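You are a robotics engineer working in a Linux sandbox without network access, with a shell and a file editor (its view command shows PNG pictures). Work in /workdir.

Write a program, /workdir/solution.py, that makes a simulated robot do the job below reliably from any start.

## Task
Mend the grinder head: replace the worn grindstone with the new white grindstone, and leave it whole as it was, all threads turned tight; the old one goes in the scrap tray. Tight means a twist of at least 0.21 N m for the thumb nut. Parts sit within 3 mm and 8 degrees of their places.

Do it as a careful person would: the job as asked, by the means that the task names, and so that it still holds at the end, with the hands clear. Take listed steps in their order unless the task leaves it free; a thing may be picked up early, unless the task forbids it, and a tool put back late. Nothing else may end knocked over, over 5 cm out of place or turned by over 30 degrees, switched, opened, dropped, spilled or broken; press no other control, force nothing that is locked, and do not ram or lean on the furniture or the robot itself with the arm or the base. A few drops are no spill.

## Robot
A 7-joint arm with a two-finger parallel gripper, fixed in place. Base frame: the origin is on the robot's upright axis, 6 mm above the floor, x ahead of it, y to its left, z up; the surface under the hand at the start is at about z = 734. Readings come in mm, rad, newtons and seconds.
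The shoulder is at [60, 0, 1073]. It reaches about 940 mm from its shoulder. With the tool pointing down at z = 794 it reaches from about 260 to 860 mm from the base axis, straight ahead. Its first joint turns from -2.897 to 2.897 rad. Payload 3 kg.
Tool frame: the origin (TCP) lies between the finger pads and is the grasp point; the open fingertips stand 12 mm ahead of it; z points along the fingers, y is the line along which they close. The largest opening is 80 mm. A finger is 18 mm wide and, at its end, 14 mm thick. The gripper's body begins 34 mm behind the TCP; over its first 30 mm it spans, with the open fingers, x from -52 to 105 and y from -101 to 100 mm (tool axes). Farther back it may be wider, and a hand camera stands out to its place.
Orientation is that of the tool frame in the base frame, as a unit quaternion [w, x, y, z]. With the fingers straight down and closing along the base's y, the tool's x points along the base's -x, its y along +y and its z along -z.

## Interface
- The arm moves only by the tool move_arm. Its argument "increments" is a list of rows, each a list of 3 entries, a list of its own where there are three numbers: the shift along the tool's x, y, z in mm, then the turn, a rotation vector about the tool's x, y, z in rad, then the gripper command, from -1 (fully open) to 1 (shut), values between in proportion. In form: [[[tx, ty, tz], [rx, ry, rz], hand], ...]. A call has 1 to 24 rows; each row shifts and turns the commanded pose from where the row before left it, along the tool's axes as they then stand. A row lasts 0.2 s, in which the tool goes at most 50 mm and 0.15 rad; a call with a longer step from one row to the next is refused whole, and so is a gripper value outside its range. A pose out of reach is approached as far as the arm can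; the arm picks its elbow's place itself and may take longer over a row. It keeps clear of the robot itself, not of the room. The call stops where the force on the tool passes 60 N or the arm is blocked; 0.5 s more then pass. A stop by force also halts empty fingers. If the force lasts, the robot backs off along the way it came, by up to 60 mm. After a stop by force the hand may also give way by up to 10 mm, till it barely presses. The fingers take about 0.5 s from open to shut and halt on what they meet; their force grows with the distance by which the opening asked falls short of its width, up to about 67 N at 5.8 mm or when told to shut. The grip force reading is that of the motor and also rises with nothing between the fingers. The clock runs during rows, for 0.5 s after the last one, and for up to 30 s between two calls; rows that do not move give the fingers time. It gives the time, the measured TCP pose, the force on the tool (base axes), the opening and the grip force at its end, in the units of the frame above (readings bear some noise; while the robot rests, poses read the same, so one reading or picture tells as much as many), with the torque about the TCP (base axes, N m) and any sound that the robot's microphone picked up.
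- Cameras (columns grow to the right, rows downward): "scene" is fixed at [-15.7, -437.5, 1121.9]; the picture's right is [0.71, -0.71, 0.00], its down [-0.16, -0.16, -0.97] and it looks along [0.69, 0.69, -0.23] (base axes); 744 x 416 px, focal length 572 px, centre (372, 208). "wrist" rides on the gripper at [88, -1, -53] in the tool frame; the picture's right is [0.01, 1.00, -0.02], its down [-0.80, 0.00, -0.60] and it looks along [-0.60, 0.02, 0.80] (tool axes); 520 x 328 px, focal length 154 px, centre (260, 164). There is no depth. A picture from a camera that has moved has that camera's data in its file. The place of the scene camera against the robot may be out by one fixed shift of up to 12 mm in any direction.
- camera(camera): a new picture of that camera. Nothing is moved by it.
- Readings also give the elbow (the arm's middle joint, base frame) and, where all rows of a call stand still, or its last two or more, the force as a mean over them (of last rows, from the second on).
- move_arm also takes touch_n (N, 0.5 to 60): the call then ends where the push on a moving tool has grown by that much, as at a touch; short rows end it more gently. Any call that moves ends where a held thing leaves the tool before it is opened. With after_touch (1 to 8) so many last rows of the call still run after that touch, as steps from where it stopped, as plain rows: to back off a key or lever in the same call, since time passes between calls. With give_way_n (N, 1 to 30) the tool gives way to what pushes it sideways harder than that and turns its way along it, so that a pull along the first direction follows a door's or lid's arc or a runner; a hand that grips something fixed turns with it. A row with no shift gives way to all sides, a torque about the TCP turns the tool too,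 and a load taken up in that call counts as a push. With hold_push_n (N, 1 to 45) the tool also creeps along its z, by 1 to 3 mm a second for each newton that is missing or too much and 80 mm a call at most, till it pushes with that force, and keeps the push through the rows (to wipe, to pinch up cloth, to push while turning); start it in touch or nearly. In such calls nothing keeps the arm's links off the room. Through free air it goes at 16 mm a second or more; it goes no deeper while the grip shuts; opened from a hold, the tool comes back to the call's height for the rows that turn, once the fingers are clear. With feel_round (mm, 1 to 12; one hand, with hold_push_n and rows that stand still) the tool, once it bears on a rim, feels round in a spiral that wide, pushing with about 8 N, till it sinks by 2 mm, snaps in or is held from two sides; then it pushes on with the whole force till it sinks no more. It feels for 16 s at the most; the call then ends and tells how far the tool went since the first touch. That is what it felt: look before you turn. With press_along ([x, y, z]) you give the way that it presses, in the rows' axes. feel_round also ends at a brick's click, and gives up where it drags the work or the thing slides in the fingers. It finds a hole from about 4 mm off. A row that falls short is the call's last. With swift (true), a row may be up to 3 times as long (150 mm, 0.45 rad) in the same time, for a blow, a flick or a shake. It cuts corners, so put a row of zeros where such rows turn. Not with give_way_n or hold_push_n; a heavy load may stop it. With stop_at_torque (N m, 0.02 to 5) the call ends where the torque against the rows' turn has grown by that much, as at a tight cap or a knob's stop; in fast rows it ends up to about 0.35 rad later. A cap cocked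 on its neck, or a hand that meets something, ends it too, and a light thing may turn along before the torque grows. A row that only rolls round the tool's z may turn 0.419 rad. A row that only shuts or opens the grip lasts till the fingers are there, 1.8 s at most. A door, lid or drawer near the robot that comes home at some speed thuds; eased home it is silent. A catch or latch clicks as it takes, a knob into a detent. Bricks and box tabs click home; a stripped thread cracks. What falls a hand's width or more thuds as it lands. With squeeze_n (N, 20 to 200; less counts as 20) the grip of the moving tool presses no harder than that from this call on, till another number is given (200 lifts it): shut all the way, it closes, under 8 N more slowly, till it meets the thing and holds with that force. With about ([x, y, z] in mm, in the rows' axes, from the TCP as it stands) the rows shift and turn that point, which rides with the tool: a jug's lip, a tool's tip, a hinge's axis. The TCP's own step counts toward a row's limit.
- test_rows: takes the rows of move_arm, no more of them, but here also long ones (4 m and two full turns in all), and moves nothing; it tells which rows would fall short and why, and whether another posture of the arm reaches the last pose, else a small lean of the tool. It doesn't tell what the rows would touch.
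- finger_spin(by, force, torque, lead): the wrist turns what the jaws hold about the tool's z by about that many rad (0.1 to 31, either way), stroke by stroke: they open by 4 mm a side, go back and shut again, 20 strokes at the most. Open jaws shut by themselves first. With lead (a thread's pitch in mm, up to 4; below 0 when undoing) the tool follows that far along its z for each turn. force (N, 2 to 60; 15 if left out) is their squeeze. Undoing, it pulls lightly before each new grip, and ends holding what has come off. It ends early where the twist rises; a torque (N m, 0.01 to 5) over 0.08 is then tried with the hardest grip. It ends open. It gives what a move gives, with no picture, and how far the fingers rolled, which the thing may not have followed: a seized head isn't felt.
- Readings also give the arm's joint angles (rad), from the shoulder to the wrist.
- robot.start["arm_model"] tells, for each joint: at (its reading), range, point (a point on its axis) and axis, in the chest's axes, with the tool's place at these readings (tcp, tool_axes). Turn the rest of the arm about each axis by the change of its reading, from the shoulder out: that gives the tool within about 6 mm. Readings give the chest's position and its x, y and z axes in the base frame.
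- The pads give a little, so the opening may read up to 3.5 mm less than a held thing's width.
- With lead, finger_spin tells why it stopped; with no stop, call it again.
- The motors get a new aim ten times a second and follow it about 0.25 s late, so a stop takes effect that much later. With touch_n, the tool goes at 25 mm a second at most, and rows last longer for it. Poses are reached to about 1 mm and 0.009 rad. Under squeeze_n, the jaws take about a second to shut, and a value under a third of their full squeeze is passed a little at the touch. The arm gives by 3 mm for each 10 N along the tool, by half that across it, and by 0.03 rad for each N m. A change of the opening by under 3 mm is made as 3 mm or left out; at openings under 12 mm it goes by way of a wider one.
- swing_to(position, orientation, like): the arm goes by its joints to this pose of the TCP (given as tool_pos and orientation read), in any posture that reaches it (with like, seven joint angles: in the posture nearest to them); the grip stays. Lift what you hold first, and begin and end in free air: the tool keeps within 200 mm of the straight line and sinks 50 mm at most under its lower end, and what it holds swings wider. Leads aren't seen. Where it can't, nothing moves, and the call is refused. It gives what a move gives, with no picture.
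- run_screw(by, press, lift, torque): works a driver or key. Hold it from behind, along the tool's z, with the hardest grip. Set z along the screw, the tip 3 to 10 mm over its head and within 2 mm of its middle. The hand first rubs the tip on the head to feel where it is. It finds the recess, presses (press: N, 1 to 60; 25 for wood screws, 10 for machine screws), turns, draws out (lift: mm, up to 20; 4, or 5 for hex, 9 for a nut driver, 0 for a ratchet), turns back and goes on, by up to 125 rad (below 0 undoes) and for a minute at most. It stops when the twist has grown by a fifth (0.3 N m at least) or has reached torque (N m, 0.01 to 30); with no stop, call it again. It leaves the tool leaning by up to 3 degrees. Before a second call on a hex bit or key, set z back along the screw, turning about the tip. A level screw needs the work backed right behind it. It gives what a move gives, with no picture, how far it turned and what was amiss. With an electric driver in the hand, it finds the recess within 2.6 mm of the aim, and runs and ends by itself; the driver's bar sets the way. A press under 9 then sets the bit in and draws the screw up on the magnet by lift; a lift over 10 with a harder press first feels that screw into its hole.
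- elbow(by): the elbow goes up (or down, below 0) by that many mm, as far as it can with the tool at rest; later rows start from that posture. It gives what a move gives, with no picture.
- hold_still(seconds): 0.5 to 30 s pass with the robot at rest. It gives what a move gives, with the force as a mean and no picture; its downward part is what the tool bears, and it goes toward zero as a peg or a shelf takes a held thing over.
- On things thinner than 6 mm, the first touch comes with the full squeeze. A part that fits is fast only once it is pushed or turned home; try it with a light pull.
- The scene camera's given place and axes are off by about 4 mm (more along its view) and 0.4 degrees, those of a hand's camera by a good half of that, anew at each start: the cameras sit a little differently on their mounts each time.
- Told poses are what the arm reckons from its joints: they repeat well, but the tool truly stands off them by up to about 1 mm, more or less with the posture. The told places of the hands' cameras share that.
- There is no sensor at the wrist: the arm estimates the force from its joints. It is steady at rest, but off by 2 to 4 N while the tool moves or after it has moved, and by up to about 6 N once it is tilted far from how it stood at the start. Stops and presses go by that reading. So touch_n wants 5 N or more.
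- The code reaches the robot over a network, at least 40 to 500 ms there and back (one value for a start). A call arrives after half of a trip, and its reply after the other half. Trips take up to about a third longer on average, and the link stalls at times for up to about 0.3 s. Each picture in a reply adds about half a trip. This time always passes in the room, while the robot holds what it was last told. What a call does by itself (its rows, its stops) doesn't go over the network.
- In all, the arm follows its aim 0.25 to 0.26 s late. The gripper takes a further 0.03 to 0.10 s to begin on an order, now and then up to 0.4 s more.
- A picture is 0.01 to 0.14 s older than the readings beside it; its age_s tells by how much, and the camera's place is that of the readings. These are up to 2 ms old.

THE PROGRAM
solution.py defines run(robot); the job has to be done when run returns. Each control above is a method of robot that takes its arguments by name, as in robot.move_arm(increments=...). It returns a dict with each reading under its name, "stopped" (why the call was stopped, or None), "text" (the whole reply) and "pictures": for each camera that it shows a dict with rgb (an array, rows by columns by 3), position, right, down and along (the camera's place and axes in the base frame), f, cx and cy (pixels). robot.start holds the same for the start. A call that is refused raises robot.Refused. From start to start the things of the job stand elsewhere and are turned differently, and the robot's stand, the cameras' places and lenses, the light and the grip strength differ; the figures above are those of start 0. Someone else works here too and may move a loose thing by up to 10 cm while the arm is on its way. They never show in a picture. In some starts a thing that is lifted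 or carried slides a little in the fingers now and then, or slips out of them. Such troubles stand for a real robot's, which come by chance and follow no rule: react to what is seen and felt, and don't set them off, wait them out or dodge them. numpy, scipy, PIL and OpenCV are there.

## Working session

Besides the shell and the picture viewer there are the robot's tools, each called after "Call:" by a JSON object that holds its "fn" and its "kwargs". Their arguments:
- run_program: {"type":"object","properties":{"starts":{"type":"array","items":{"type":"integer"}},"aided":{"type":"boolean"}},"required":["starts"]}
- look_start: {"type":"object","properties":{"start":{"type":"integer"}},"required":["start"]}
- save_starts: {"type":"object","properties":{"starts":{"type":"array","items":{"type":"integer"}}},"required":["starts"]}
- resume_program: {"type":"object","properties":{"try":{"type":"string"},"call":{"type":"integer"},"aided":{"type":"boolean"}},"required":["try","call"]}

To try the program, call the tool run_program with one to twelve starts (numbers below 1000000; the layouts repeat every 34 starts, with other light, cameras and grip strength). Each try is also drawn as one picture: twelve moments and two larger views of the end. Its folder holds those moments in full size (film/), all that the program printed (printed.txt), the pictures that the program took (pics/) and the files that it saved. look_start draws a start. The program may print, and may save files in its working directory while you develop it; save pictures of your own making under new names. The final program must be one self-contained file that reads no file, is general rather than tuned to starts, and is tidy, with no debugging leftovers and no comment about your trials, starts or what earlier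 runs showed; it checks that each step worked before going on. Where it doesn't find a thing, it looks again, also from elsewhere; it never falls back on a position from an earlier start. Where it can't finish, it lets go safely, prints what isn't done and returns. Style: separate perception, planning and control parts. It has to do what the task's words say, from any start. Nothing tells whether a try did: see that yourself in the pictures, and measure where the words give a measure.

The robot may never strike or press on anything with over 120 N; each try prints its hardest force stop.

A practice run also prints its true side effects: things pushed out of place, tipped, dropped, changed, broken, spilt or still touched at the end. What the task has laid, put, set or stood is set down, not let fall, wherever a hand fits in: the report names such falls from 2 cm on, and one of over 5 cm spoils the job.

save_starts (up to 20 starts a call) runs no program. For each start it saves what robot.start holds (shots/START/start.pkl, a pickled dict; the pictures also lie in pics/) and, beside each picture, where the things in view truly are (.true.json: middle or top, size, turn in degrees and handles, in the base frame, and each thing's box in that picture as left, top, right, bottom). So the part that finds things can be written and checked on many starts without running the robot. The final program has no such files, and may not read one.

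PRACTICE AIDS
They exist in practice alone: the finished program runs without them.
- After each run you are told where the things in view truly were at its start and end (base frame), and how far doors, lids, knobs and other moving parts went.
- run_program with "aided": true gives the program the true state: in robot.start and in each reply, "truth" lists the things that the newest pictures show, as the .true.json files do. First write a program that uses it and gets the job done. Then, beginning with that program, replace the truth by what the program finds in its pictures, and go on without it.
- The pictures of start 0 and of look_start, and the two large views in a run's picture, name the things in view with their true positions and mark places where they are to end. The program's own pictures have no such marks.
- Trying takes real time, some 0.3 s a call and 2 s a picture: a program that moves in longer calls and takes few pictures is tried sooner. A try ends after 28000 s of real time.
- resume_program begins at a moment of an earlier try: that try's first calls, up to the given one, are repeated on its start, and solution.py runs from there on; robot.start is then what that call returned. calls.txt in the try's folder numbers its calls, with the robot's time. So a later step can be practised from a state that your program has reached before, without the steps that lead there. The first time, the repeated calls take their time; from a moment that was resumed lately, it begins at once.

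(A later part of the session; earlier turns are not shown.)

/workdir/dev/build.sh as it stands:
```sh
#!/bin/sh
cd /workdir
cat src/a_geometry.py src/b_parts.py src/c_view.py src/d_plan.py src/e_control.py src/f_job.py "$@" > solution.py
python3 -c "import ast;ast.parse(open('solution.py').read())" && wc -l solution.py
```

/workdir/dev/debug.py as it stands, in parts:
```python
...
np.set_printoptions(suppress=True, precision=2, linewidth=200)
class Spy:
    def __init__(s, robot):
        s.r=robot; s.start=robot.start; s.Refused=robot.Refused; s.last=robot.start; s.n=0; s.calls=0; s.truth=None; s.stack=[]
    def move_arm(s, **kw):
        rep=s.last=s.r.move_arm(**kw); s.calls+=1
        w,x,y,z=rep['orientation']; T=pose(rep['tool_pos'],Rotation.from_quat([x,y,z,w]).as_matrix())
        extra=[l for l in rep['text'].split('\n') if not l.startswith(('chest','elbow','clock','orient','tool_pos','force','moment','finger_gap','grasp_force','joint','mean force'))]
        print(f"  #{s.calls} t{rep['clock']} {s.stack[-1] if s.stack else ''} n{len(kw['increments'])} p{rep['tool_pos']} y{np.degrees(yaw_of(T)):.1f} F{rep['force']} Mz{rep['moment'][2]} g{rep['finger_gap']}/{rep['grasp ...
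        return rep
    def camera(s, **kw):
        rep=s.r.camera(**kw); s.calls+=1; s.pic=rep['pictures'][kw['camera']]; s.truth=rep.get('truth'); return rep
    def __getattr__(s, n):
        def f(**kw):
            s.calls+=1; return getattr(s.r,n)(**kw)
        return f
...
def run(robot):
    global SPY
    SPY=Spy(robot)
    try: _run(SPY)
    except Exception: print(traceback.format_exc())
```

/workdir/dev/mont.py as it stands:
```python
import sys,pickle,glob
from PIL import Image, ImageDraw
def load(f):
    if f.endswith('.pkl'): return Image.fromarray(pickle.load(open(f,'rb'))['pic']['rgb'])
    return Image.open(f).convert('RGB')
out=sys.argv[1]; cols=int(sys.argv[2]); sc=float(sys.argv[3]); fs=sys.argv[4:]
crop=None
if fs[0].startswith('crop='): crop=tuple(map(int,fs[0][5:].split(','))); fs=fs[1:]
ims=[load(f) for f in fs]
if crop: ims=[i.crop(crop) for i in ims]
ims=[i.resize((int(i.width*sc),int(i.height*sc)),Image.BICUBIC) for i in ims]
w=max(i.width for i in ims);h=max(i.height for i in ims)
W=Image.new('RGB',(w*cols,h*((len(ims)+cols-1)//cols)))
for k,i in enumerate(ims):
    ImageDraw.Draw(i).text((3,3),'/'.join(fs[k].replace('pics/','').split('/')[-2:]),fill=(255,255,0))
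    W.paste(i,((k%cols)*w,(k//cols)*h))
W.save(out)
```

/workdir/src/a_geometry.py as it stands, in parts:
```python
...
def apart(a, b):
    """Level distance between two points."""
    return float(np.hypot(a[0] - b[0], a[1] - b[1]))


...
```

Call:
{"fn": "run_program", "kwargs": {"starts": [2,5,9,16], "aided": true}}

```text
start 2: the program ran to its end; ended at 25 s after 14 calls; force stops 0; side effects: the hand isn't clear of millhead cover; picture: runs/014_start2/film.png
truly, at the start (base frame, mm): white grindstone middle [567.0, 431.0, 745.0], turned 9.0 degrees; feed auger middle [498.0, 650.0, 830.0], turned -40.0 degrees; upper grinding plate middle [498.0, 650.0, 812.0], turned -40.0 degrees; throat cover middle [498.0, 650.0, 834.0], turned -40.0 degrees; thumb nut middle [443.0, 696.0, 828.0], turned 143.0 degrees; thumb nut middle [552.0, 605.0, 827.0], turned -40.0 degrees; millhead scrap top [317.0, 730.0, 734.0], turned -21.0 degrees
truly, at the end (base frame, mm): white grindstone middle [567.0, 431.0, 745.0], turned 9.0 degrees; feed auger middle [498.0, 650.0, 830.0], turned -40.0 degrees; upper grinding plate middle [498.0, 650.0, 812.0], turned -40.0 degrees; throat cover middle [498.0, 650.0, 834.0], turned -40.0 degrees; thumb nut middle [443.0, 696.0, 828.0], turned 143.0 degrees; thumb nut middle [552.0, 605.0, 827.0], turned -40.0 degrees; millhead scrap top [317.0, 730.0, 734.0], turned -21.0 degrees; scrap tray middle [317.0, 730.0, 745.0], turned -21.0 degrees; leaflet middle [691.0, 962.0, 854.0], turned -54.0 degrees
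(0.62, 494, 646)]
   sightings [(0.62, 492, 644), (0.25, 496, 639)]
   sightings [(0.62, 490, 641), (0.23, 477, 638)]
   sightings [(0.28, 487, 632), (0.18, 472, 637)]
== measure_head() call 4
  #5 t12.3 measure_head n13 p[495.0, 648.2, 917.6] y153.3 F[1.3, 2.1, -0.8] Mz0.03 g80.0/0.1 
  #6 picture v003 ['measure_head']
  #7 t17.6 measure_head n23 p[495.7, 648.1, 917.0] y-18.4 F[-0.7, -0.5, -1.1] Mz0.07 g80.0/0.0 
  #8 picture v004 ['measure_head']
  #9 t20.6 measure_head n12 p[495.2, 648.6, 898.0] y56.1 F[-1.6, -1.6, 1.8] Mz-0.05 g80.0/0.0 
  #10 picture v005 ['measure_head']
  #11 t21.7 measure_head n1 p[497.7, 650.1, 881.4] y56.1 F[-1.3, 0.1, 0.7] Mz0.03 g44.0/0.0 
  #12 t23.9 measure_head n11 p[497.8, 650.0, 871.5] y56.1 F[-1.2, -1.0, 1.6] Mz0.07 g44.0/0.0 stopped in row 8: the force on the tool changed by as much as was asked; the commanded pose now lies on the row's line, as far along as the tool got
  #13 picture v006 ['measure_head']
  #14 t24.8 measure_head n1 p[497.6, 649.8, 885.9] y56.1 F[-1.1, 1.1, -0.9] Mz0.13 g44.0/0.0 
   HEAD [497.46 649.95 731.38] yaw -40.1 tilt 0.0 0.9986 mount [-1.48  1.77 -1.64] [-8.06  0.06  0.65]
   sightings [(0.71, 568, 432), (0.3, 722, 819), (0.28, 706, 840)]
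   spot white grindstone True [568.31 432.   731.38] yaw -33.2 tilt 0.0 moved 229.2
     T white grindstone [567.0, 431.0, 745.0] 9.0 0 [730.0, 759.0]
Traceback (most recent call last):
  File "solution.py", line 1291, in run
    try: _run(SPY)
         ~~~~^^^^^
  File "solution.py", line 1214, in run
    Mender(robot).mend()
    ~~~~~~~~~~~~~~~~~~^^
  File "solution.py", line 1204, in mend
    self.survey()
    ~~~~~~~~~~~^^
  File "solution.py", line 1242, in g
    try: return f(self,*a,**k)
                ~^^^^^^^^^^^^^
  File "solution.py", line 971, in survey
    if not self.spot_in(overview, thing, 450):
           ~~~~~~~~~~~~^^^^^^^^^^^^^^^^^^^^^^
  File "solution.py", line 1263, in spot_in
    b=thing.place; r=_spot(self,view,thing,*a,**k); print('   spot',thing.name,r,_fmt(thing.place),'moved',round(apart(b[:3,3],thing.spot),1)); _truth(thing.spot); return r
                                                                                                                                                ~~~~~~^^^^^^^^^^^^
  File "solution.py", line 1252, in _truth
    if apart(t['centre'],spot)<25 and abs(t['foot_top_z'][0]-spot[2])<8: print('     T',t['name'],t['centre'],t['yaw'],t['tilt'],t['foot_top_z'])
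             ~^^^^^^^^^^
KeyError: 'centre'

start 5: the program ran to its end; ended at 24 s after 14 calls; force stops 0; side effects: the hand isn't clear of millhead cover; picture: runs/014_start5/film.png
truly, at the start (base frame, mm): white grindstone middle [561.0, 476.0, 753.0], turned -13.0 degrees; feed auger middle [409.0, 619.0, 839.0], turned -42.0 degrees; upper grinding plate middle [409.0, 619.0, 820.0], turned -42.0 degrees; throat cover middle [409.0, 619.0, 843.0], turned -42.0 degrees; thumb nut middle [356.0, 667.0, 838.0], turned -111.0 degrees; thumb nut middle [462.0, 570.0, 836.0], turned -42.0 degrees; millhead scrap top [276.0, 749.0, 742.0], turned -30.0 degrees
truly, at the end (base frame, mm): white grindstone middle [561.0, 476.0, 753.0], turned -13.0 degrees; feed auger middle [409.0, 619.0, 839.0], turned -42.0 degrees; upper grinding plate middle [409.0, 619.0, 820.0], turned -42.0 degrees; throat cover middle [409.0, 619.0, 843.0], turned -42.0 degrees; thumb nut middle [356.0, 667.0, 838.0], turned -111.0 degrees; thumb nut middle [462.0, 570.0, 836.0], turned -42.0 degrees; millhead scrap top [276.0, 749.0, 742.0], turned -30.0 degrees; scrap tray middle [276.0, 749.0, 753.0], turned -30.0 degrees; leaflet middle [649.0, 952.0, 865.0], turned -38.0 degrees
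6), (0.62, 408, 616)]
   sightings [(0.63, 407, 613), (0.63, 407, 613)]
   sightings [(0.63, 405, 610), (0.25, 409, 607)]
   sightings [(0.63, 404, 607), (0.23, 408, 594)]
== measure_head() call 4
  #5 t11.0 measure_head n13 p[409.0, 615.2, 923.8] y157.7 F[-0.3, -0.7, 0.7] Mz0.07 g80.1/0.1 
  #6 picture v003 ['measure_head']
  #7 t16.5 measure_head n23 p[408.6, 615.4, 923.9] y-14.4 F[-1.4, 0.8, 0.6] Mz0.06 g80.1/0.0 
  #8 picture v004 ['measure_head']
  #9 t19.6 measure_head n12 p[409.2, 615.3, 903.8] y60.5 F[-0.2, 0.9, 0.7] Mz-0.05 g80.1/0.1 
  #10 picture v005 ['measure_head']
  #11 t21.2 measure_head n1 p[409.1, 617.9, 888.5] y60.4 F[-0.2, 1.5, 0.8] Mz0.04 g45.1/0.1 
  #12 t23.4 measure_head n11 p[409.1, 618.0, 880.3] y60.5 F[0.4, 1.2, 1.5] Mz0.09 g45.1/0.4 stopped in row 8: the force on the tool changed by as much as was asked; the commanded pose now lies on the row's line, as far along as the tool got
  #13 picture v006 ['measure_head']
  #14 t24.3 measure_head n1 p[409.1, 617.9, 894.9] y60.5 F[-0.6, 0.8, 0.4] Mz0.01 g45.1/0.1 
   HEAD [408.93 617.98 737.44] yaw -42.7 tilt 0.0 1.02 mount [ 1.24  1.61 -4.6 ] [-7.39 -3.1   2.33]
   sightings [(0.76, 562, 475), (0.29, 538, 953), (0.26, 728, 817)]
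   spot white grindstone True [562.3  475.16 737.44] yaw -60.1 tilt 0.0 moved 209.6
     T white grindstone [561.0, 476.0, 753.0] -13.0 0 [738.0, 767.0]
Traceback (most recent call last):
  File "solution.py", line 1291, in run
    try: _run(SPY)
         ~~~~^^^^^
  File "solution.py", line 1214, in run
    Mender(robot).mend()
    ~~~~~~~~~~~~~~~~~~^^
  File "solution.py", line 1204, in mend
    self.survey()
    ~~~~~~~~~~~^^
  File "solution.py", line 1242, in g
    try: return f(self,*a,**k)
                ~^^^^^^^^^^^^^
  File "solution.py", line 971, in survey
    if not self.spot_in(overview, thing, 450):
           ~~~~~~~~~~~~^^^^^^^^^^^^^^^^^^^^^^
  File "solution.py", line 1263, in spot_in
    b=thing.place; r=_spot(self,view,thing,*a,**k); print('   spot',thing.name,r,_fmt(thing.place),'moved',round(apart(b[:3,3],thing.spot),1)); _truth(thing.spot); return r
                                                                                                                                                ~~~~~~^^^^^^^^^^^^
  File "solution.py", line 1252, in _truth
    if apart(t['centre'],spot)<25 and abs(t['foot_top_z'][0]-spot[2])<8: print('     T',t['name'],t['centre'],t['yaw'],t['tilt'],t['foot_top_z'])
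             ~^^^^^^^^^^
KeyError: 'centre'

start 9: the program ran to its end; ended at 24 s after 14 calls; force stops 0; side effects: the hand isn't clear of millhead cover; picture: runs/014_start9/film.png
truly, at the start (base frame, mm): white grindstone middle [750.0, 302.0, 764.0], turned -64.0 degrees; feed auger middle [622.0, 491.0, 852.0], turned -50.0 degrees; upper grinding plate middle [622.0, 491.0, 833.0], turned -50.0 degrees; throat cover middle [622.0, 491.0, 856.0], turned -50.0 degrees; thumb nut middle [574.0, 548.0, 852.0], turned -72.0 degrees; thumb nut middle [669.0, 435.0, 849.0], turned -50.0 degrees; millhead scrap top [510.0, 708.0, 753.0], turned -86.0 degrees
truly, at the end (base frame, mm): white grindstone middle [750.0, 302.0, 764.0], turned -64.0 degrees; feed auger middle [622.0, 491.0, 852.0], turned -50.0 degrees; upper grinding plate middle [622.0, 491.0, 833.0], turned -50.0 degrees; throat cover middle [622.0, 491.0, 856.0], turned -50.0 degrees; thumb nut middle [574.0, 548.0, 852.0], turned -72.0 degrees; thumb nut middle [669.0, 435.0, 849.0], turned -50.0 degrees; millhead scrap top [510.0, 708.0, 753.0], turned -86.0 degrees; scrap tray middle [510.0, 708.0, 763.0], turned -86.0 degrees; leaflet middle [913.0, 686.0, 889.0], turned -53.0 degrees
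630, 504)]
   sightings [(0.59, 623, 490), (0.29, 630, 497)]
   sightings [(0.59, 620, 488), (0.56, 620, 488)]
   sightings [(0.59, 618, 486), (0.59, 618, 486)]
== measure_head() call 4
  #5 t10.8 measure_head n13 p[622.4, 489.5, 932.3] y138.5 F[-1.3, -0.1, -2.8] Mz0.16 g80.0/0.1 
  #6 picture v003 ['measure_head']
  #7 t16.1 measure_head n22 p[621.3, 490.8, 931.9] y-33.4 F[-1.1, 2.0, -2.1] Mz0.16 g80.0/0.0 
  #8 picture v004 ['measure_head']
  #9 t19.1 measure_head n11 p[622.5, 490.4, 912.8] y41.0 F[-1.9, -0.5, -1.0] Mz0.22 g80.0/0.1 
  #10 picture v005 ['measure_head']
  #11 t20.8 measure_head n1 p[621.4, 490.2, 905.2] y40.9 F[-0.2, 1.2, 0.0] Mz0.2 g46.0/0.0 
  #12 t23.3 measure_head n12 p[621.5, 490.0, 894.7] y41.0 F[-1.5, 0.0, -0.9] Mz0.45 g46.0/0.0 stopped in row 9: the force on the tool changed by as much as was asked; the commanded pose now lies on the row's line, as far along as the tool got
  #13 picture v006 ['measure_head']
  #14 t24.4 measure_head n1 p[621.4, 489.9, 908.8] y40.9 F[-2.0, -1.0, -2.6] Mz0.27 g46.0/0.0 
   HEAD [621.92 490.65 747.84] yaw -50.0 tilt 0.0 1.0512 mount [ 0.04  0.39 -3.47] [-10.83   3.06   6.13]
   sightings [(0.73, 753, 302), (0.31, 797, 719), (0.26, 507, 704)]
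   spot white grindstone True [753.25 301.71 747.84] yaw -44.9 tilt 0.0 moved 230.1
     T white grindstone [750.0, 302.0, 764.0] -64.0 0 [749.0, 779.0]
Traceback (most recent call last):
  File "solution.py", line 1291, in run
    try: _run(SPY)
         ~~~~^^^^^
  File "solution.py", line 1214, in run
    Mender(robot).mend()
    ~~~~~~~~~~~~~~~~~~^^
  File "solution.py", line 1204, in mend
    self.survey()
    ~~~~~~~~~~~^^
  File "solution.py", line 1242, in g
    try: return f(self,*a,**k)
                ~^^^^^^^^^^^^^
  File "solution.py", line 971, in survey
    if not self.spot_in(overview, thing, 450):
           ~~~~~~~~~~~~^^^^^^^^^^^^^^^^^^^^^^
  File "solution.py", line 1263, in spot_in
    b=thing.place; r=_spot(self,view,thing,*a,**k); print('   spot',thing.name,r,_fmt(thing.place),'moved',round(apart(b[:3,3],thing.spot),1)); _truth(thing.spot); return r
                                                                                                                                                ~~~~~~^^^^^^^^^^^^
  File "solution.py", line 1252, in _truth
    if apart(t['centre'],spot)<25 and abs(t['foot_top_z'][0]-spot[2])<8: print('     T',t['name'],t['centre'],t['yaw'],t['tilt'],t['foot_top_z'])
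             ~^^^^^^^^^^
KeyError: 'centre'

start 16: the program ran to its end; ended at 25 s after 14 calls; force stops 0; side effects: the hand isn't clear of millhead cover; picture: runs/014_start16/film.png
truly, at the start (base frame, mm): white grindstone middle [591.0, 386.0, 746.0], turned -36.0 degrees; feed auger middle [537.0, 595.0, 830.0], turned -51.0 degrees; upper grinding plate middle [537.0, 595.0, 812.0], turned -51.0 degrees; throat cover middle [537.0, 595.0, 834.0], turned -51.0 degrees; thumb nut middle [492.0, 650.0, 830.0], turned -112.0 degrees; thumb nut middle [581.0, 540.0, 829.0], turned 97.0 degrees; millhead scrap top [460.0, 776.0, 735.0], turned -60.0 degrees
truly, at the end (base frame, mm): white grindstone middle [591.0, 386.0, 746.0], turned -36.0 degrees; feed auger middle [537.0, 595.0, 830.0], turned -51.0 degrees; upper grinding plate middle [537.0, 595.0, 812.0], turned -51.0 degrees; throat cover middle [537.0, 595.0, 834.0], turned -51.0 degrees; thumb nut middle [492.0, 650.0, 830.0], turned -112.0 degrees; thumb nut middle [581.0, 540.0, 829.0], turned 97.0 degrees; millhead scrap top [460.0, 776.0, 735.0], turned -60.0 degrees; scrap tray middle [460.0, 776.0, 747.0], turned -60.0 degrees; leaflet middle [808.0, 798.0, 860.0], turned -37.0 degrees
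 (0.37, 532, 587)]
   sightings [(0.65, 532, 591), (0.32, 532, 583)]
   sightings [(0.65, 529, 588), (0.22, 530, 575)]
   sightings [(0.36, 526, 580), (0.15, 515, 568)]
== measure_head() call 4
  #5 t11.6 measure_head n13 p[537.4, 595.6, 909.8] y148.9 F[0.6, -0.4, 2.5] Mz0.05 g80.1/0.0 
  #6 picture v003 ['measure_head']
  #7 t16.9 measure_head n22 p[537.2, 595.8, 910.3] y-23.3 F[-0.4, -1.9, 2.0] Mz0.09 g80.1/0.0 
  #8 picture v004 ['measure_head']
  #9 t20.1 measure_head n11 p[536.8, 596.0, 889.3] y51.3 F[0.2, -0.2, 2.0] Mz0.08 g80.1/0.0 
  #10 picture v005 ['measure_head']
  #11 t21.4 measure_head n1 p[537.5, 594.3, 878.9] y51.2 F[-0.2, -0.5, 3.2] Mz0.06 g44.0/0.1 
  #12 t23.7 measure_head n12 p[537.7, 594.6, 870.7] y51.2 F[0.1, -1.1, 3.6] Mz0.1 g44.0/0.1 stopped in row 8: the force on the tool changed by as much as was asked; the commanded pose now lies on the row's line, as far along as the tool got
  #13 picture v006 ['measure_head']
  #14 t24.9 measure_head n1 p[537.5, 593.9, 885.7] y51.2 F[-0.2, 0.1, 0.7] Mz-0.02 g44.0/0.2 
   HEAD [537.12 594.07 730.39] yaw -51.2 tilt 0.0 1.0001 mount [-1.53  1.13 -4.75] [-0.67 -3.19  1.97]
   sightings [(0.81, 591, 385), (0.26, 802, 737), (0.25, 623, 827)]
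   spot white grindstone True [591.44 385.44 730.39] yaw -23.8 tilt 0.0 moved 215.6
     T white grindstone [591.0, 386.0, 746.0] -36.0 0 [731.0, 760.0]
Traceback (most recent call last):
  File "solution.py", line 1291, in run
    try: _run(SPY)
         ~~~~^^^^^
  File "solution.py", line 1214, in run
    Mender(robot).mend()
    ~~~~~~~~~~~~~~~~~~^^
  File "solution.py", line 1204, in mend
    self.survey()
    ~~~~~~~~~~~^^
  File "solution.py", line 1242, in g
    try: return f(self,*a,**k)
                ~^^^^^^^^^^^^^
  File "solution.py", line 971, in survey
    if not self.spot_in(overview, thing, 450):
           ~~~~~~~~~~~~^^^^^^^^^^^^^^^^^^^^^^
  File "solution.py", line 1263, in spot_in
    b=thing.place; r=_spot(self,view,thing,*a,**k); print('   spot',thing.name,r,_fmt(thing.place),'moved',round(apart(b[:3,3],thing.spot),1)); _truth(thing.spot); return r
                                                                                                                                                ~~~~~~^^^^^^^^^^^^
  File "solution.py", line 1252, in _truth
    if apart(t['centre'],spot)<25 and abs(t['foot_top_z'][0]-spot[2])<8: print('     T',t['name'],t['centre'],t['yaw'],t['tilt'],t['foot_top_z'])
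             ~^^^^^^^^^^
KeyError: 'centre'
```

```bash
cd /workdir && python3 - <<'EOF'
p='dev/debug.py'; s=open(p).read()
s=s.replace("if apart(t['centre'],spot)<25","if 'centre' in t and apart(t['centre'],spot)<25")
s=s.replace("class Spy:","""import builtins
_log=open('log.txt','w')
def print(*a):
    builtins.print(*a,file=_log,flush=True)
    if not str(a[0]).startswith((' ','==')): builtins.print(*a)
class Spy:""")
s=s.replace("print(traceback.format_exc())","print(traceback.format_exc()[-500:])")
open(p,'w').write(s)
EOF
dev/build.sh dev/debug.py
```

```text
1297 solution.py
```

Call:
{"fn": "run_program", "kwargs": {"starts": [2,5,9,16], "aided": true}}

```text
start 2: the program ran to its end; ended at 666 s after 334 calls; force stops 0; side effects: none; picture: runs/015_start2/film.png
truly, at the start (base frame, mm): white grindstone middle [567.0, 431.0, 745.0], turned 9.0 degrees; feed auger middle [498.0, 650.0, 830.0], turned -40.0 degrees; upper grinding plate middle [498.0, 650.0, 812.0], turned -40.0 degrees; throat cover middle [498.0, 650.0, 834.0], turned -40.0 degrees; thumb nut middle [443.0, 696.0, 828.0], turned 143.0 degrees; thumb nut middle [552.0, 605.0, 827.0], turned -40.0 degrees; millhead scrap top [317.0, 730.0, 734.0], turned -21.0 degrees
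truly, at the end (base frame, mm): feed auger middle [498.0, 650.0, 830.0], turned -33.0 degrees; upper grinding plate middle [498.0, 651.0, 812.0], turned -40.0 degrees; throat cover middle [498.0, 650.0, 834.0], turned -40.0 degrees; thumb nut middle [443.0, 696.0, 827.0], turned 12.0 degrees; thumb nut middle [552.0, 605.0, 827.0], turned 43.0 degrees; worn grindstone middle [305.0, 724.0, 749.0], turned -20.0 degrees; millhead scrap top [317.0, 730.0, 734.0], turned -21.0 degrees; scrap tray middle [317.0, 730.0, 745.0], turned -21.0 degrees

start 5: the program ran to its end; ended at 202 s after 95 calls; force stops 0; side effects: none; picture: runs/015_start5/film.png
truly, at the start (base frame, mm): white grindstone middle [561.0, 476.0, 753.0], turned -13.0 degrees; feed auger middle [409.0, 619.0, 839.0], turned -42.0 degrees; upper grinding plate middle [409.0, 619.0, 820.0], turned -42.0 degrees; throat cover middle [409.0, 619.0, 843.0], turned -42.0 degrees; thumb nut middle [356.0, 667.0, 838.0], turned -111.0 degrees; thumb nut middle [462.0, 570.0, 836.0], turned -42.0 degrees; millhead scrap top [276.0, 749.0, 742.0], turned -30.0 degrees
truly, at the end (base frame, mm): white grindstone middle [561.0, 476.0, 753.0], turned -13.0 degrees; upper grinding plate middle [408.0, 619.0, 820.0], turned -42.0 degrees; throat cover middle [409.0, 619.0, 843.0], turned -42.0 degrees; thumb nut middle [263.0, 472.0, 749.0], turned -76.0 degrees; thumb nut middle [461.0, 422.0, 750.0], turned 74.0 degrees; millhead scrap top [276.0, 749.0, 742.0], turned -30.0 degrees; scrap tray middle [276.0, 749.0, 753.0], turned -30.0 degrees
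!! SETBACK set_down(right thumb nut) the arm was stopped on its way
lution.py", line 1247, in g
    try: return f(self,*a,**k)
                ~^^^^^^^^^^^^^
  File "solution.py", line 1070, in set_down
    self.travel(shifted(place, 60 * UP) @ inverse(part.held))
    ~~~~~~~~~~~^^^^^^^^^^^^^^^^^^^^^^^^^^^^^^^^^^^^^^^^^^^^^^
  File "solution.py", line 888, in travel
    arm.move(*way, gap=gap)
    ~~~~~~~~^^^^^^^^^^^^^^^
  File "solution.py", line 828, in move
    raise Setback("the arm was stopped on its way")
<run_path>.Setback: the arm was stopped on its way

start 9: the program ran to its end; ended at 416 s after 223 calls; force stops 0; side effects: none; picture: runs/015_start9/film.png
truly, at the start (base frame, mm): white grindstone middle [750.0, 302.0, 764.0], turned -64.0 degrees; feed auger middle [622.0, 491.0, 852.0], turned -50.0 degrees; upper grinding plate middle [622.0, 491.0, 833.0], turned -50.0 degrees; throat cover middle [622.0, 491.0, 856.0], turned -50.0 degrees; thumb nut middle [574.0, 548.0, 852.0], turned -72.0 degrees; thumb nut middle [669.0, 435.0, 849.0], turned -50.0 degrees; millhead scrap top [510.0, 708.0, 753.0], turned -86.0 degrees
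truly, at the end (base frame, mm): upper grinding plate middle [622.0, 491.0, 833.0], turned -50.0 degrees; throat cover middle [622.0, 491.0, 856.0], turned -50.0 degrees; thumb nut middle [445.0, 386.0, 760.0], turned -16.0 degrees; thumb nut middle [506.0, 317.0, 760.0], turned 13.0 degrees; worn grindstone middle [500.0, 706.0, 768.0], turned -35.0 degrees; millhead scrap top [510.0, 708.0, 753.0], turned -86.0 degrees
!! SETBACK pick_from_table(left thumb nut) the left thumb nut does not stay put
n(part)
    ~~~~~~~~~~~^^^^^^
  File "solution.py", line 1247, in g
    try: return f(self,*a,**k)
                ~^^^^^^^^^^^^^
  File "solution.py", line 1195, in put_on
    self.pick_from_table(part)
    ~~~~~~~~~~~~~~~~~~~~^^^^^^
  File "solution.py", line 1247, in g
    try: return f(self,*a,**k)
                ~^^^^^^^^^^^^^
  File "solution.py", line 1045, in pick_from_table
    raise Setback(f"the {part.name} does not stay put")
<run_path>.Setback: the left thumb nut does not stay put

start 16: the program ran to its end; ended at 374 s after 211 calls; force stops 0; side effects: millhead auger is still touched; picture: runs/015_start16/film.png
truly, at the start (base frame, mm): white grindstone middle [591.0, 386.0, 746.0], turned -36.0 degrees; feed auger middle [537.0, 595.0, 830.0], turned -51.0 degrees; upper grinding plate middle [537.0, 595.0, 812.0], turned -51.0 degrees; throat cover middle [537.0, 595.0, 834.0], turned -51.0 degrees; thumb nut middle [492.0, 650.0, 830.0], turned -112.0 degrees; thumb nut middle [581.0, 540.0, 829.0], turned 97.0 degrees; millhead scrap top [460.0, 776.0, 735.0], turned -60.0 degrees
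truly, at the end (base frame, mm): white grindstone middle [537.0, 595.0, 799.0], turned -51.0 degrees; feed auger middle [537.0, 591.0, 867.0], turned -42.0 degrees; upper grinding plate middle [645.0, 202.0, 746.0], turned -51.0 degrees; throat cover middle [284.0, 608.0, 756.0], turned -51.0 degrees; thumb nut middle [370.0, 478.0, 742.0], turned 111.0 degrees; thumb nut middle [436.0, 413.0, 742.0], turned 121.0 degrees; worn grindstone middle [459.0, 762.0, 750.0], turned -43.0 degrees; millhead scrap top [460.0, 776.0, 735.0], turned -60.0 degrees; scrap tray middle [460.0, 776.0, 747.0], turned -60.0 degrees; leaflet middle [808.0, 798.0, 860.0], turned -37.0 degrees
!! SETBACK slide_on(auger) the auger does not go on
solution.py", line 1247, in g
    try: return f(self,*a,**k)
                ~^^^^^^^^^^^^^
  File "solution.py", line 1199, in put_on
    self.slide_on(part, part.turned_like(part.seat, yaw), 2)
    ~~~~~~~~~~~~~^^^^^^^^^^^^^^^^^^^^^^^^^^^^^^^^^^^^^^^^^^^
  File "solution.py", line 1247, in g
    try: return f(self,*a,**k)
                ~^^^^^^^^^^^^^
  File "solution.py", line 1101, in slide_on
    raise Setback(f"the {part.name} does not go on")
<run_path>.Setback: the auger does not go on
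```

```bash
cd /workdir; tail -n 24 runs/015_start5/log.txt | head -14 | cut -c1-330; echo; grep -A14 'pick_from_table(left' runs/015_start9/log.txt | cut -c1-200; echo; grep -E 'hold|LETGO|  T |spot' runs/015_start16/log.txt | cut -c1-200
```

```text
  #87 t186.3 regrip n11 p[463.2, 570.0, 847.3] y3.1 F[2.0, 10.6, 0.4] Mz-0.13 g29.4/50.8 
  #88 t188.5 unscrew n8 p[461.2, 569.8, 847.8] y-177.0 F[-3.7, 7.2, 4.3] Mz-0.03 g29.4/51.4 
  #89 t189.3 is_threaded n1 p[461.2, 569.8, 847.9] y-176.8 F[0.2, 15.0, -9.8] Mz-0.06 g29.4/50.6 
  #90 t190.1 is_threaded n1 p[461.2, 569.8, 847.8] y-176.8 F[-3.8, 6.3, 4.2] Mz-0.05 g29.4/51.2 
  #91 t194.3 regrip n11 p[463.3, 570.1, 848.0] y3.3 F[0.8, 9.8, 1.2] Mz-0.11 g29.4/50.8 
  #92 t196.5 unscrew n8 p[461.0, 569.3, 848.3] y-176.8 F[-3.5, 8.7, 1.5] Mz0.03 g29.4/50.4 
  #93 t197.3 is_threaded n1 p[460.9, 569.0, 851.5] y-176.6 F[-2.6, 9.0, -2.3] Mz-0.07 g29.4/50.7 
  #94 t198.5 draw_off n3 p[463.8, 566.0, 862.5] y-176.7 F[0.2, 0.7, -0.3] Mz-0.09 g29.4/51.0 
== park(right thumb nut) call 94
  #95 t201.6 set_down n23 p[389.3, 477.6, 921.2] y99.0 F[-1.2, 0.3, 0.1] Mz-0.05 g0.0/34.4 stopped in row 14: the held thing left the tool; the commanded pose is now the measured one
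!! SETBACK set_down(right thumb nut) the arm was stopped on its way
lution.py", line 1247, in g
    try: return f(self,*a,**k)
                ~^^^^^^^^^^^^^

== pick_from_table(left thumb nut) call 203
  #204 t386.5 pick_from_table n9 p[444.2, 385.5, 801.9] y39.5 F[-2.1, 1.1, -0.7] Mz0.22 g46.0/0.0 
  #205 picture v032 ['pick_from_table']
   sightings [(0.29, 545, 434), (0.26, 435, 379), (0.21, 517, 475)]
   spot left thumb nut False [445.24 385.61 748.89] yaw 174.8 tilt 0.0 moved 0.0
     T thumb nut [445.0, 386.0, 760.0] -16.0 0 [749.0, 771.0]
  #206 t389.0 search n4 p[424.4, 364.0, 947.8] y44.9 F[-1.6, -0.6, -1.2] Mz0.1 g46.0/0.0 
  #207 picture v033 ['search']
   sightings [(0.84, 446, 386), (0.82, 507, 317), (0.32, 640, 597)]
   spot left thumb nut True [445.57 386.4  748.34] yaw 160.5 tilt 0.0 moved 0.9
     T thumb nut [445.0, 386.0, 760.0] -16.0 0 [749.0, 771.0]
  #208 t393.1 pick_from_table n6 p[445.0, 387.3, 800.8] y25.4 F[-1.8, -0.7, -2.0] Mz0.25 g46.0/0.0 
  #209 picture v034 ['pick_from_table']
   sightings [(0.31, 544, 437), (0.25, 524, 466), (0.25, 434, 383)]
   spot left thumb nut False [445.57 386.4  748.34] yaw 160.5 tilt 0.0 moved 0.0
--
!! SETBACK pick_from_table(left thumb nut) the left thumb nut does not stay put
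n(part)
    ~~~~~~~~~~~^^^^^^
  File "solution.py", line 1247, in g
    try: return f(self,*a,**k)
                ~^^^^^^^^^^^^^
  File "solution.py", line 1195, in put_on
    self.pick_from_table(part)
    ~~~~~~~~~~~~~~~~~~~~^^^^^^
  File "solution.py", line 1247, in g
    try: return f(self,*a,**k)
                ~^^^^^^^^^^^^^
  File "solution.py", line 1045, in pick_from_table
    raise Setback(f"the {part.name} does not stay put")
<run_path>.Setback: the left thumb nut does not stay put

   spot white grindstone True [591.17 384.74 730.01] yaw -23.7 tilt 0.0 moved 216.2
     T white grindstone [591.0, 386.0, 746.0] -36.0 0 [731.0, 760.0]
   spot scrap tray True [460.2  779.72 730.01] yaw -59.5 tilt 0.0 moved 201.0
     T scrap tray [460.0, 776.0, 747.0] -60.0 0 [731.0, 763.0]
   hold left thumb nut q 0.08 at [ 0.13  0.13 15.43] d [ 0.7   0.13 -0.  ] rot deg [0.   0.   0.43] [492.02 649.02 816.17] yaw -51.7 tilt 0.0
     T thumb nut [492.0, 650.0, 830.0] -112.0 0 [819.0, 840.0]
  #41 picture v008 ['update_hold']
   hold left thumb nut q 0.65 at [ 2.09 -0.04 11.34] d [ 1.61 -0.1   1.56] rot deg [-0.   -1.05  1.72] [368.16 476.73 787.75] yaw 161.4 tilt 1.1
     T thumb nut [369.0, 478.0, 797.0] 111.0 0 [786.0, 808.0]
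   LETGO left thumb nut [369.62 477.3  733.91] yaw 162.6 tilt 0.2 vs seat [-123.04 -172.32  -82.26] over table 3.91
   hold right thumb nut q 0.21 at [-1.24 -0.16 15.63] d [-1.08 -0.16  0.  ] rot deg [ 0.  -0.   0.2] [582.98 539.01 816.18] yaw -51.4 tilt 0.0
     T thumb nut [581.0, 540.0, 829.0] 97.0 0 [819.0, 840.0]
  #76 picture v010 ['update_hold']
   hold right thumb nut q 0.68 at [ 3.83 -0.16 11.12] d [ 2.32 -0.36  0.04] rot deg [0.   0.91 0.71] [433.81 410.21 788.57] yaw 172.6 tilt 1.0
     T thumb nut [436.0, 412.0, 798.0] 122.0 1 [787.0, 808.0]
   LETGO right thumb nut [436.18 412.04 733.31] yaw 173.3 tilt 0.2 vs seat [-145.67 -126.48  -82.86] over table 3.31
   hold cover q 0.48 at [-0.18 -0.08 35.97] d [-0.43 -0.08  0.  ] rot deg [-0.    0.   -0.24] [537.83 594.04 808.83] yaw -51.0 tilt 0.0
     T feed auger [537.0, 595.0, 830.0] -51.0 0 [813.0, 848.0]
     T throat cover [538.0, 595.0, 834.0] -51.0 0 [809.0, 859.0]
  #87 picture v012 ['update_hold']
   hold cover q 0.75 at [ 0.64 -0.64 35.13] d [ 0.82 -0.56 -0.84] rot deg [ 0.   -0.42  0.35] [283.71 606.41 791.77] yaw -51.2 tilt 0.5
     T throat cover [284.0, 607.0, 816.0] -51.0 0 [791.0, 841.0]
   LETGO cover [284.23 607.24 731.13] yaw -50.9 tilt 0.0 vs seat [-253.02   13.17  -77.7 ] over table 1.12
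   hold upper plate q 0.42 at [-0.64 -0.04 26.44] d [-0.34 -0.04  0.  ] rot deg [-0.    0.   -0.07] [537.81 593.92 796.06] yaw -51.2 tilt 0.0
     T upper grinding plate [538.0, 595.0, 812.0] -51.0 0 [797.0, 827.0]
  #98 picture v014 ['update_hold']
   hold upper plate q 0.86 at [ 0.29 -0.05 24.9 ] d [ 0.93 -0.01 -1.54] rot deg [ 0.   -0.57 -0.05] [643.31 200.58 792.5 ] yaw -51.1 tilt 0.5
     T upper grinding plate [644.0, 202.0, 807.0] -51.0 0 [792.0, 822.0]
   LETGO upper plate [644.67 201.36 730.56] yaw -51.2 tilt 0.2 vs seat [ 107.42 -392.71  -65.5 ] over table 0.55
   hold auger q 0.57 at [-1.74  0.19 25.55] d [-1.03  0.19  0.  ] rot deg [-0.    0.   -0.02] [537.69 595.18 812.75] yaw -51.2 tilt 0.0
     T feed auger [537.0, 595.0, 830.0] -51.0 0 [813.0, 848.0]
  #109 picture v016 ['update_hold']
   hold auger q 0.68 at [-3.21  0.02 26.11] d [-1.48 -0.16  0.56] rot deg [-0.    0.48  0.41] [475.45 337.07 789.  ] yaw -51.6 tilt 0.4
     T feed auger [474.0, 336.0, 807.0] -51.0 0 [790.0, 824.0]
   LETGO auger [474.6  336.77 730.96] yaw -51.2 tilt 0.3 vs seat [ -62.66 -257.3   -81.79] over table 0.95
   hold worn grindstone q 0.3 at [13.63 -0.6  27.22] d [-1.69 -0.6   0.96] rot deg [ 0.03 -0.    0.05] [539.22 594.74 784.  ] yaw -51.3 tilt 0.0
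     T worn grindstone [537.0, 595.0, 799.0] -51.0 0 [785.0, 813.0]
   spot scrap tray True [462.78 776.5  730.01] yaw -60.2 tilt 0.0 moved 4.1
     T scrap tray [460.0, 776.0, 747.0] -60.0 0 [731.0, 763.0]
  #122 picture v019 ['update_hold']
   hold worn grindstone q 0.53 at [15.55  0.28 25.92] d [ 0.22  0.28 -0.34] rot deg [-0.   -0.79 -0.03] [459.17 762.58 794.58] yaw -42.3 tilt 0.8
     T worn grindstone [459.0, 763.0, 809.0] -42.0 0 [795.0, 824.0]
   LETGO worn grindstone [459.66 761.82 734.6 ] yaw -42.8 tilt 0.1 vs seat [-77.6  167.75 -49.4 ] over table 4.59
   spot white grindstone True [590.84 386.88 730.01] yaw -36.0 tilt 0.0 moved 2.2
     T white grindstone [591.0, 386.0, 746.0] -36.0 0 [731.0, 760.0]
   hold white grindstone q 0.59 at [ 0.14 -0.21 28.69] d [-0.37 -0.21 -0.  ] rot deg [ 0.   -0.    0.23] [591.56 386.82 730.01] yaw -36.3 tilt 0.0
     T white grindstone [591.0, 386.0, 746.0] -36.0 0 [731.0, 760.0]
  #135 picture v022 ['update_hold']
   hold white grindstone q 0.83 at [ 2.03 -0.58 26.64] d [ 1.89 -0.38 -2.05] rot deg [0.   0.35 0.41] [535.87 593.12 868.96] yaw -51.8 tilt 0.4
     T white grindstone [536.0, 594.0, 882.0] -51.0 0 [868.0, 897.0]
   LETGO white grindstone [538.56 594.63 783.31] yaw -51.1 tilt 0.1 vs seat [ 1.3   0.56 -0.69] over table 53.3
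   spot auger True [510.56 411.22 730.01] yaw -42.9 tilt 0.0 moved 82.7
     T feed auger [510.0, 411.0, 748.0] -50.0 0 [731.0, 766.0]
   spot auger True [516.78 424.51 730.01] yaw -52.7 tilt 0.0 moved 14.7
     T feed auger [516.0, 424.0, 748.0] -51.0 0 [731.0, 766.0]
   spot auger True [516.33 423.84 730.01] yaw -58.5 tilt 0.0 moved 0.8
     T feed auger [516.0, 424.0, 748.0] -51.0 0 [731.0, 766.0]
   hold auger q 0.63 at [-2.43 -0.19 25.3 ] d [-2.41 -0.19  0.  ] rot deg [-0.    0.   -0.37] [517.8  425.78 730.01] yaw -58.1 tilt 0.0
     T feed auger [516.0, 424.0, 748.0] -51.0 0 [731.0, 766.0]
  #153 picture v027 ['update_hold']
   hold auger q 0.59 at [-2.24 -0.23 26.18] d [ 0.18 -0.04  0.88] rot deg [-0.    0.18 -0.09] [537.42 593.78 866.23] yaw -51.5 tilt 0.3
     T feed auger [535.0, 591.0, 885.0] -44.0 0 [868.0, 902.0]
```

```bash
cd /workdir && python3 dev/mont.py pics/t.png 4 2.6 crop=170,100,350,280 runs/015_start9/v032.pkl runs/015_start16/v023.pkl runs/015_start16/v024.pkl runs/015_start16/v025.pkl runs/015_start16/v026.pkl runs/015_start16/v027.pkl runs/015_start16/v015.pkl runs/015_start16/v016.pkl; ls runs/015_start5/film; python3 dev/mont.py pics/t2.png 2 1.2 runs/015_start5/film/*end* 2>/dev/null
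```

```text
00_0s.png
01_17s.png
02_29s.png
03_46s.png
04_58s.png
05_78s.png
06_95s.png
07_115s.png
08_129s.png
09_155s.png
10_174s.png
11_202s.png
```

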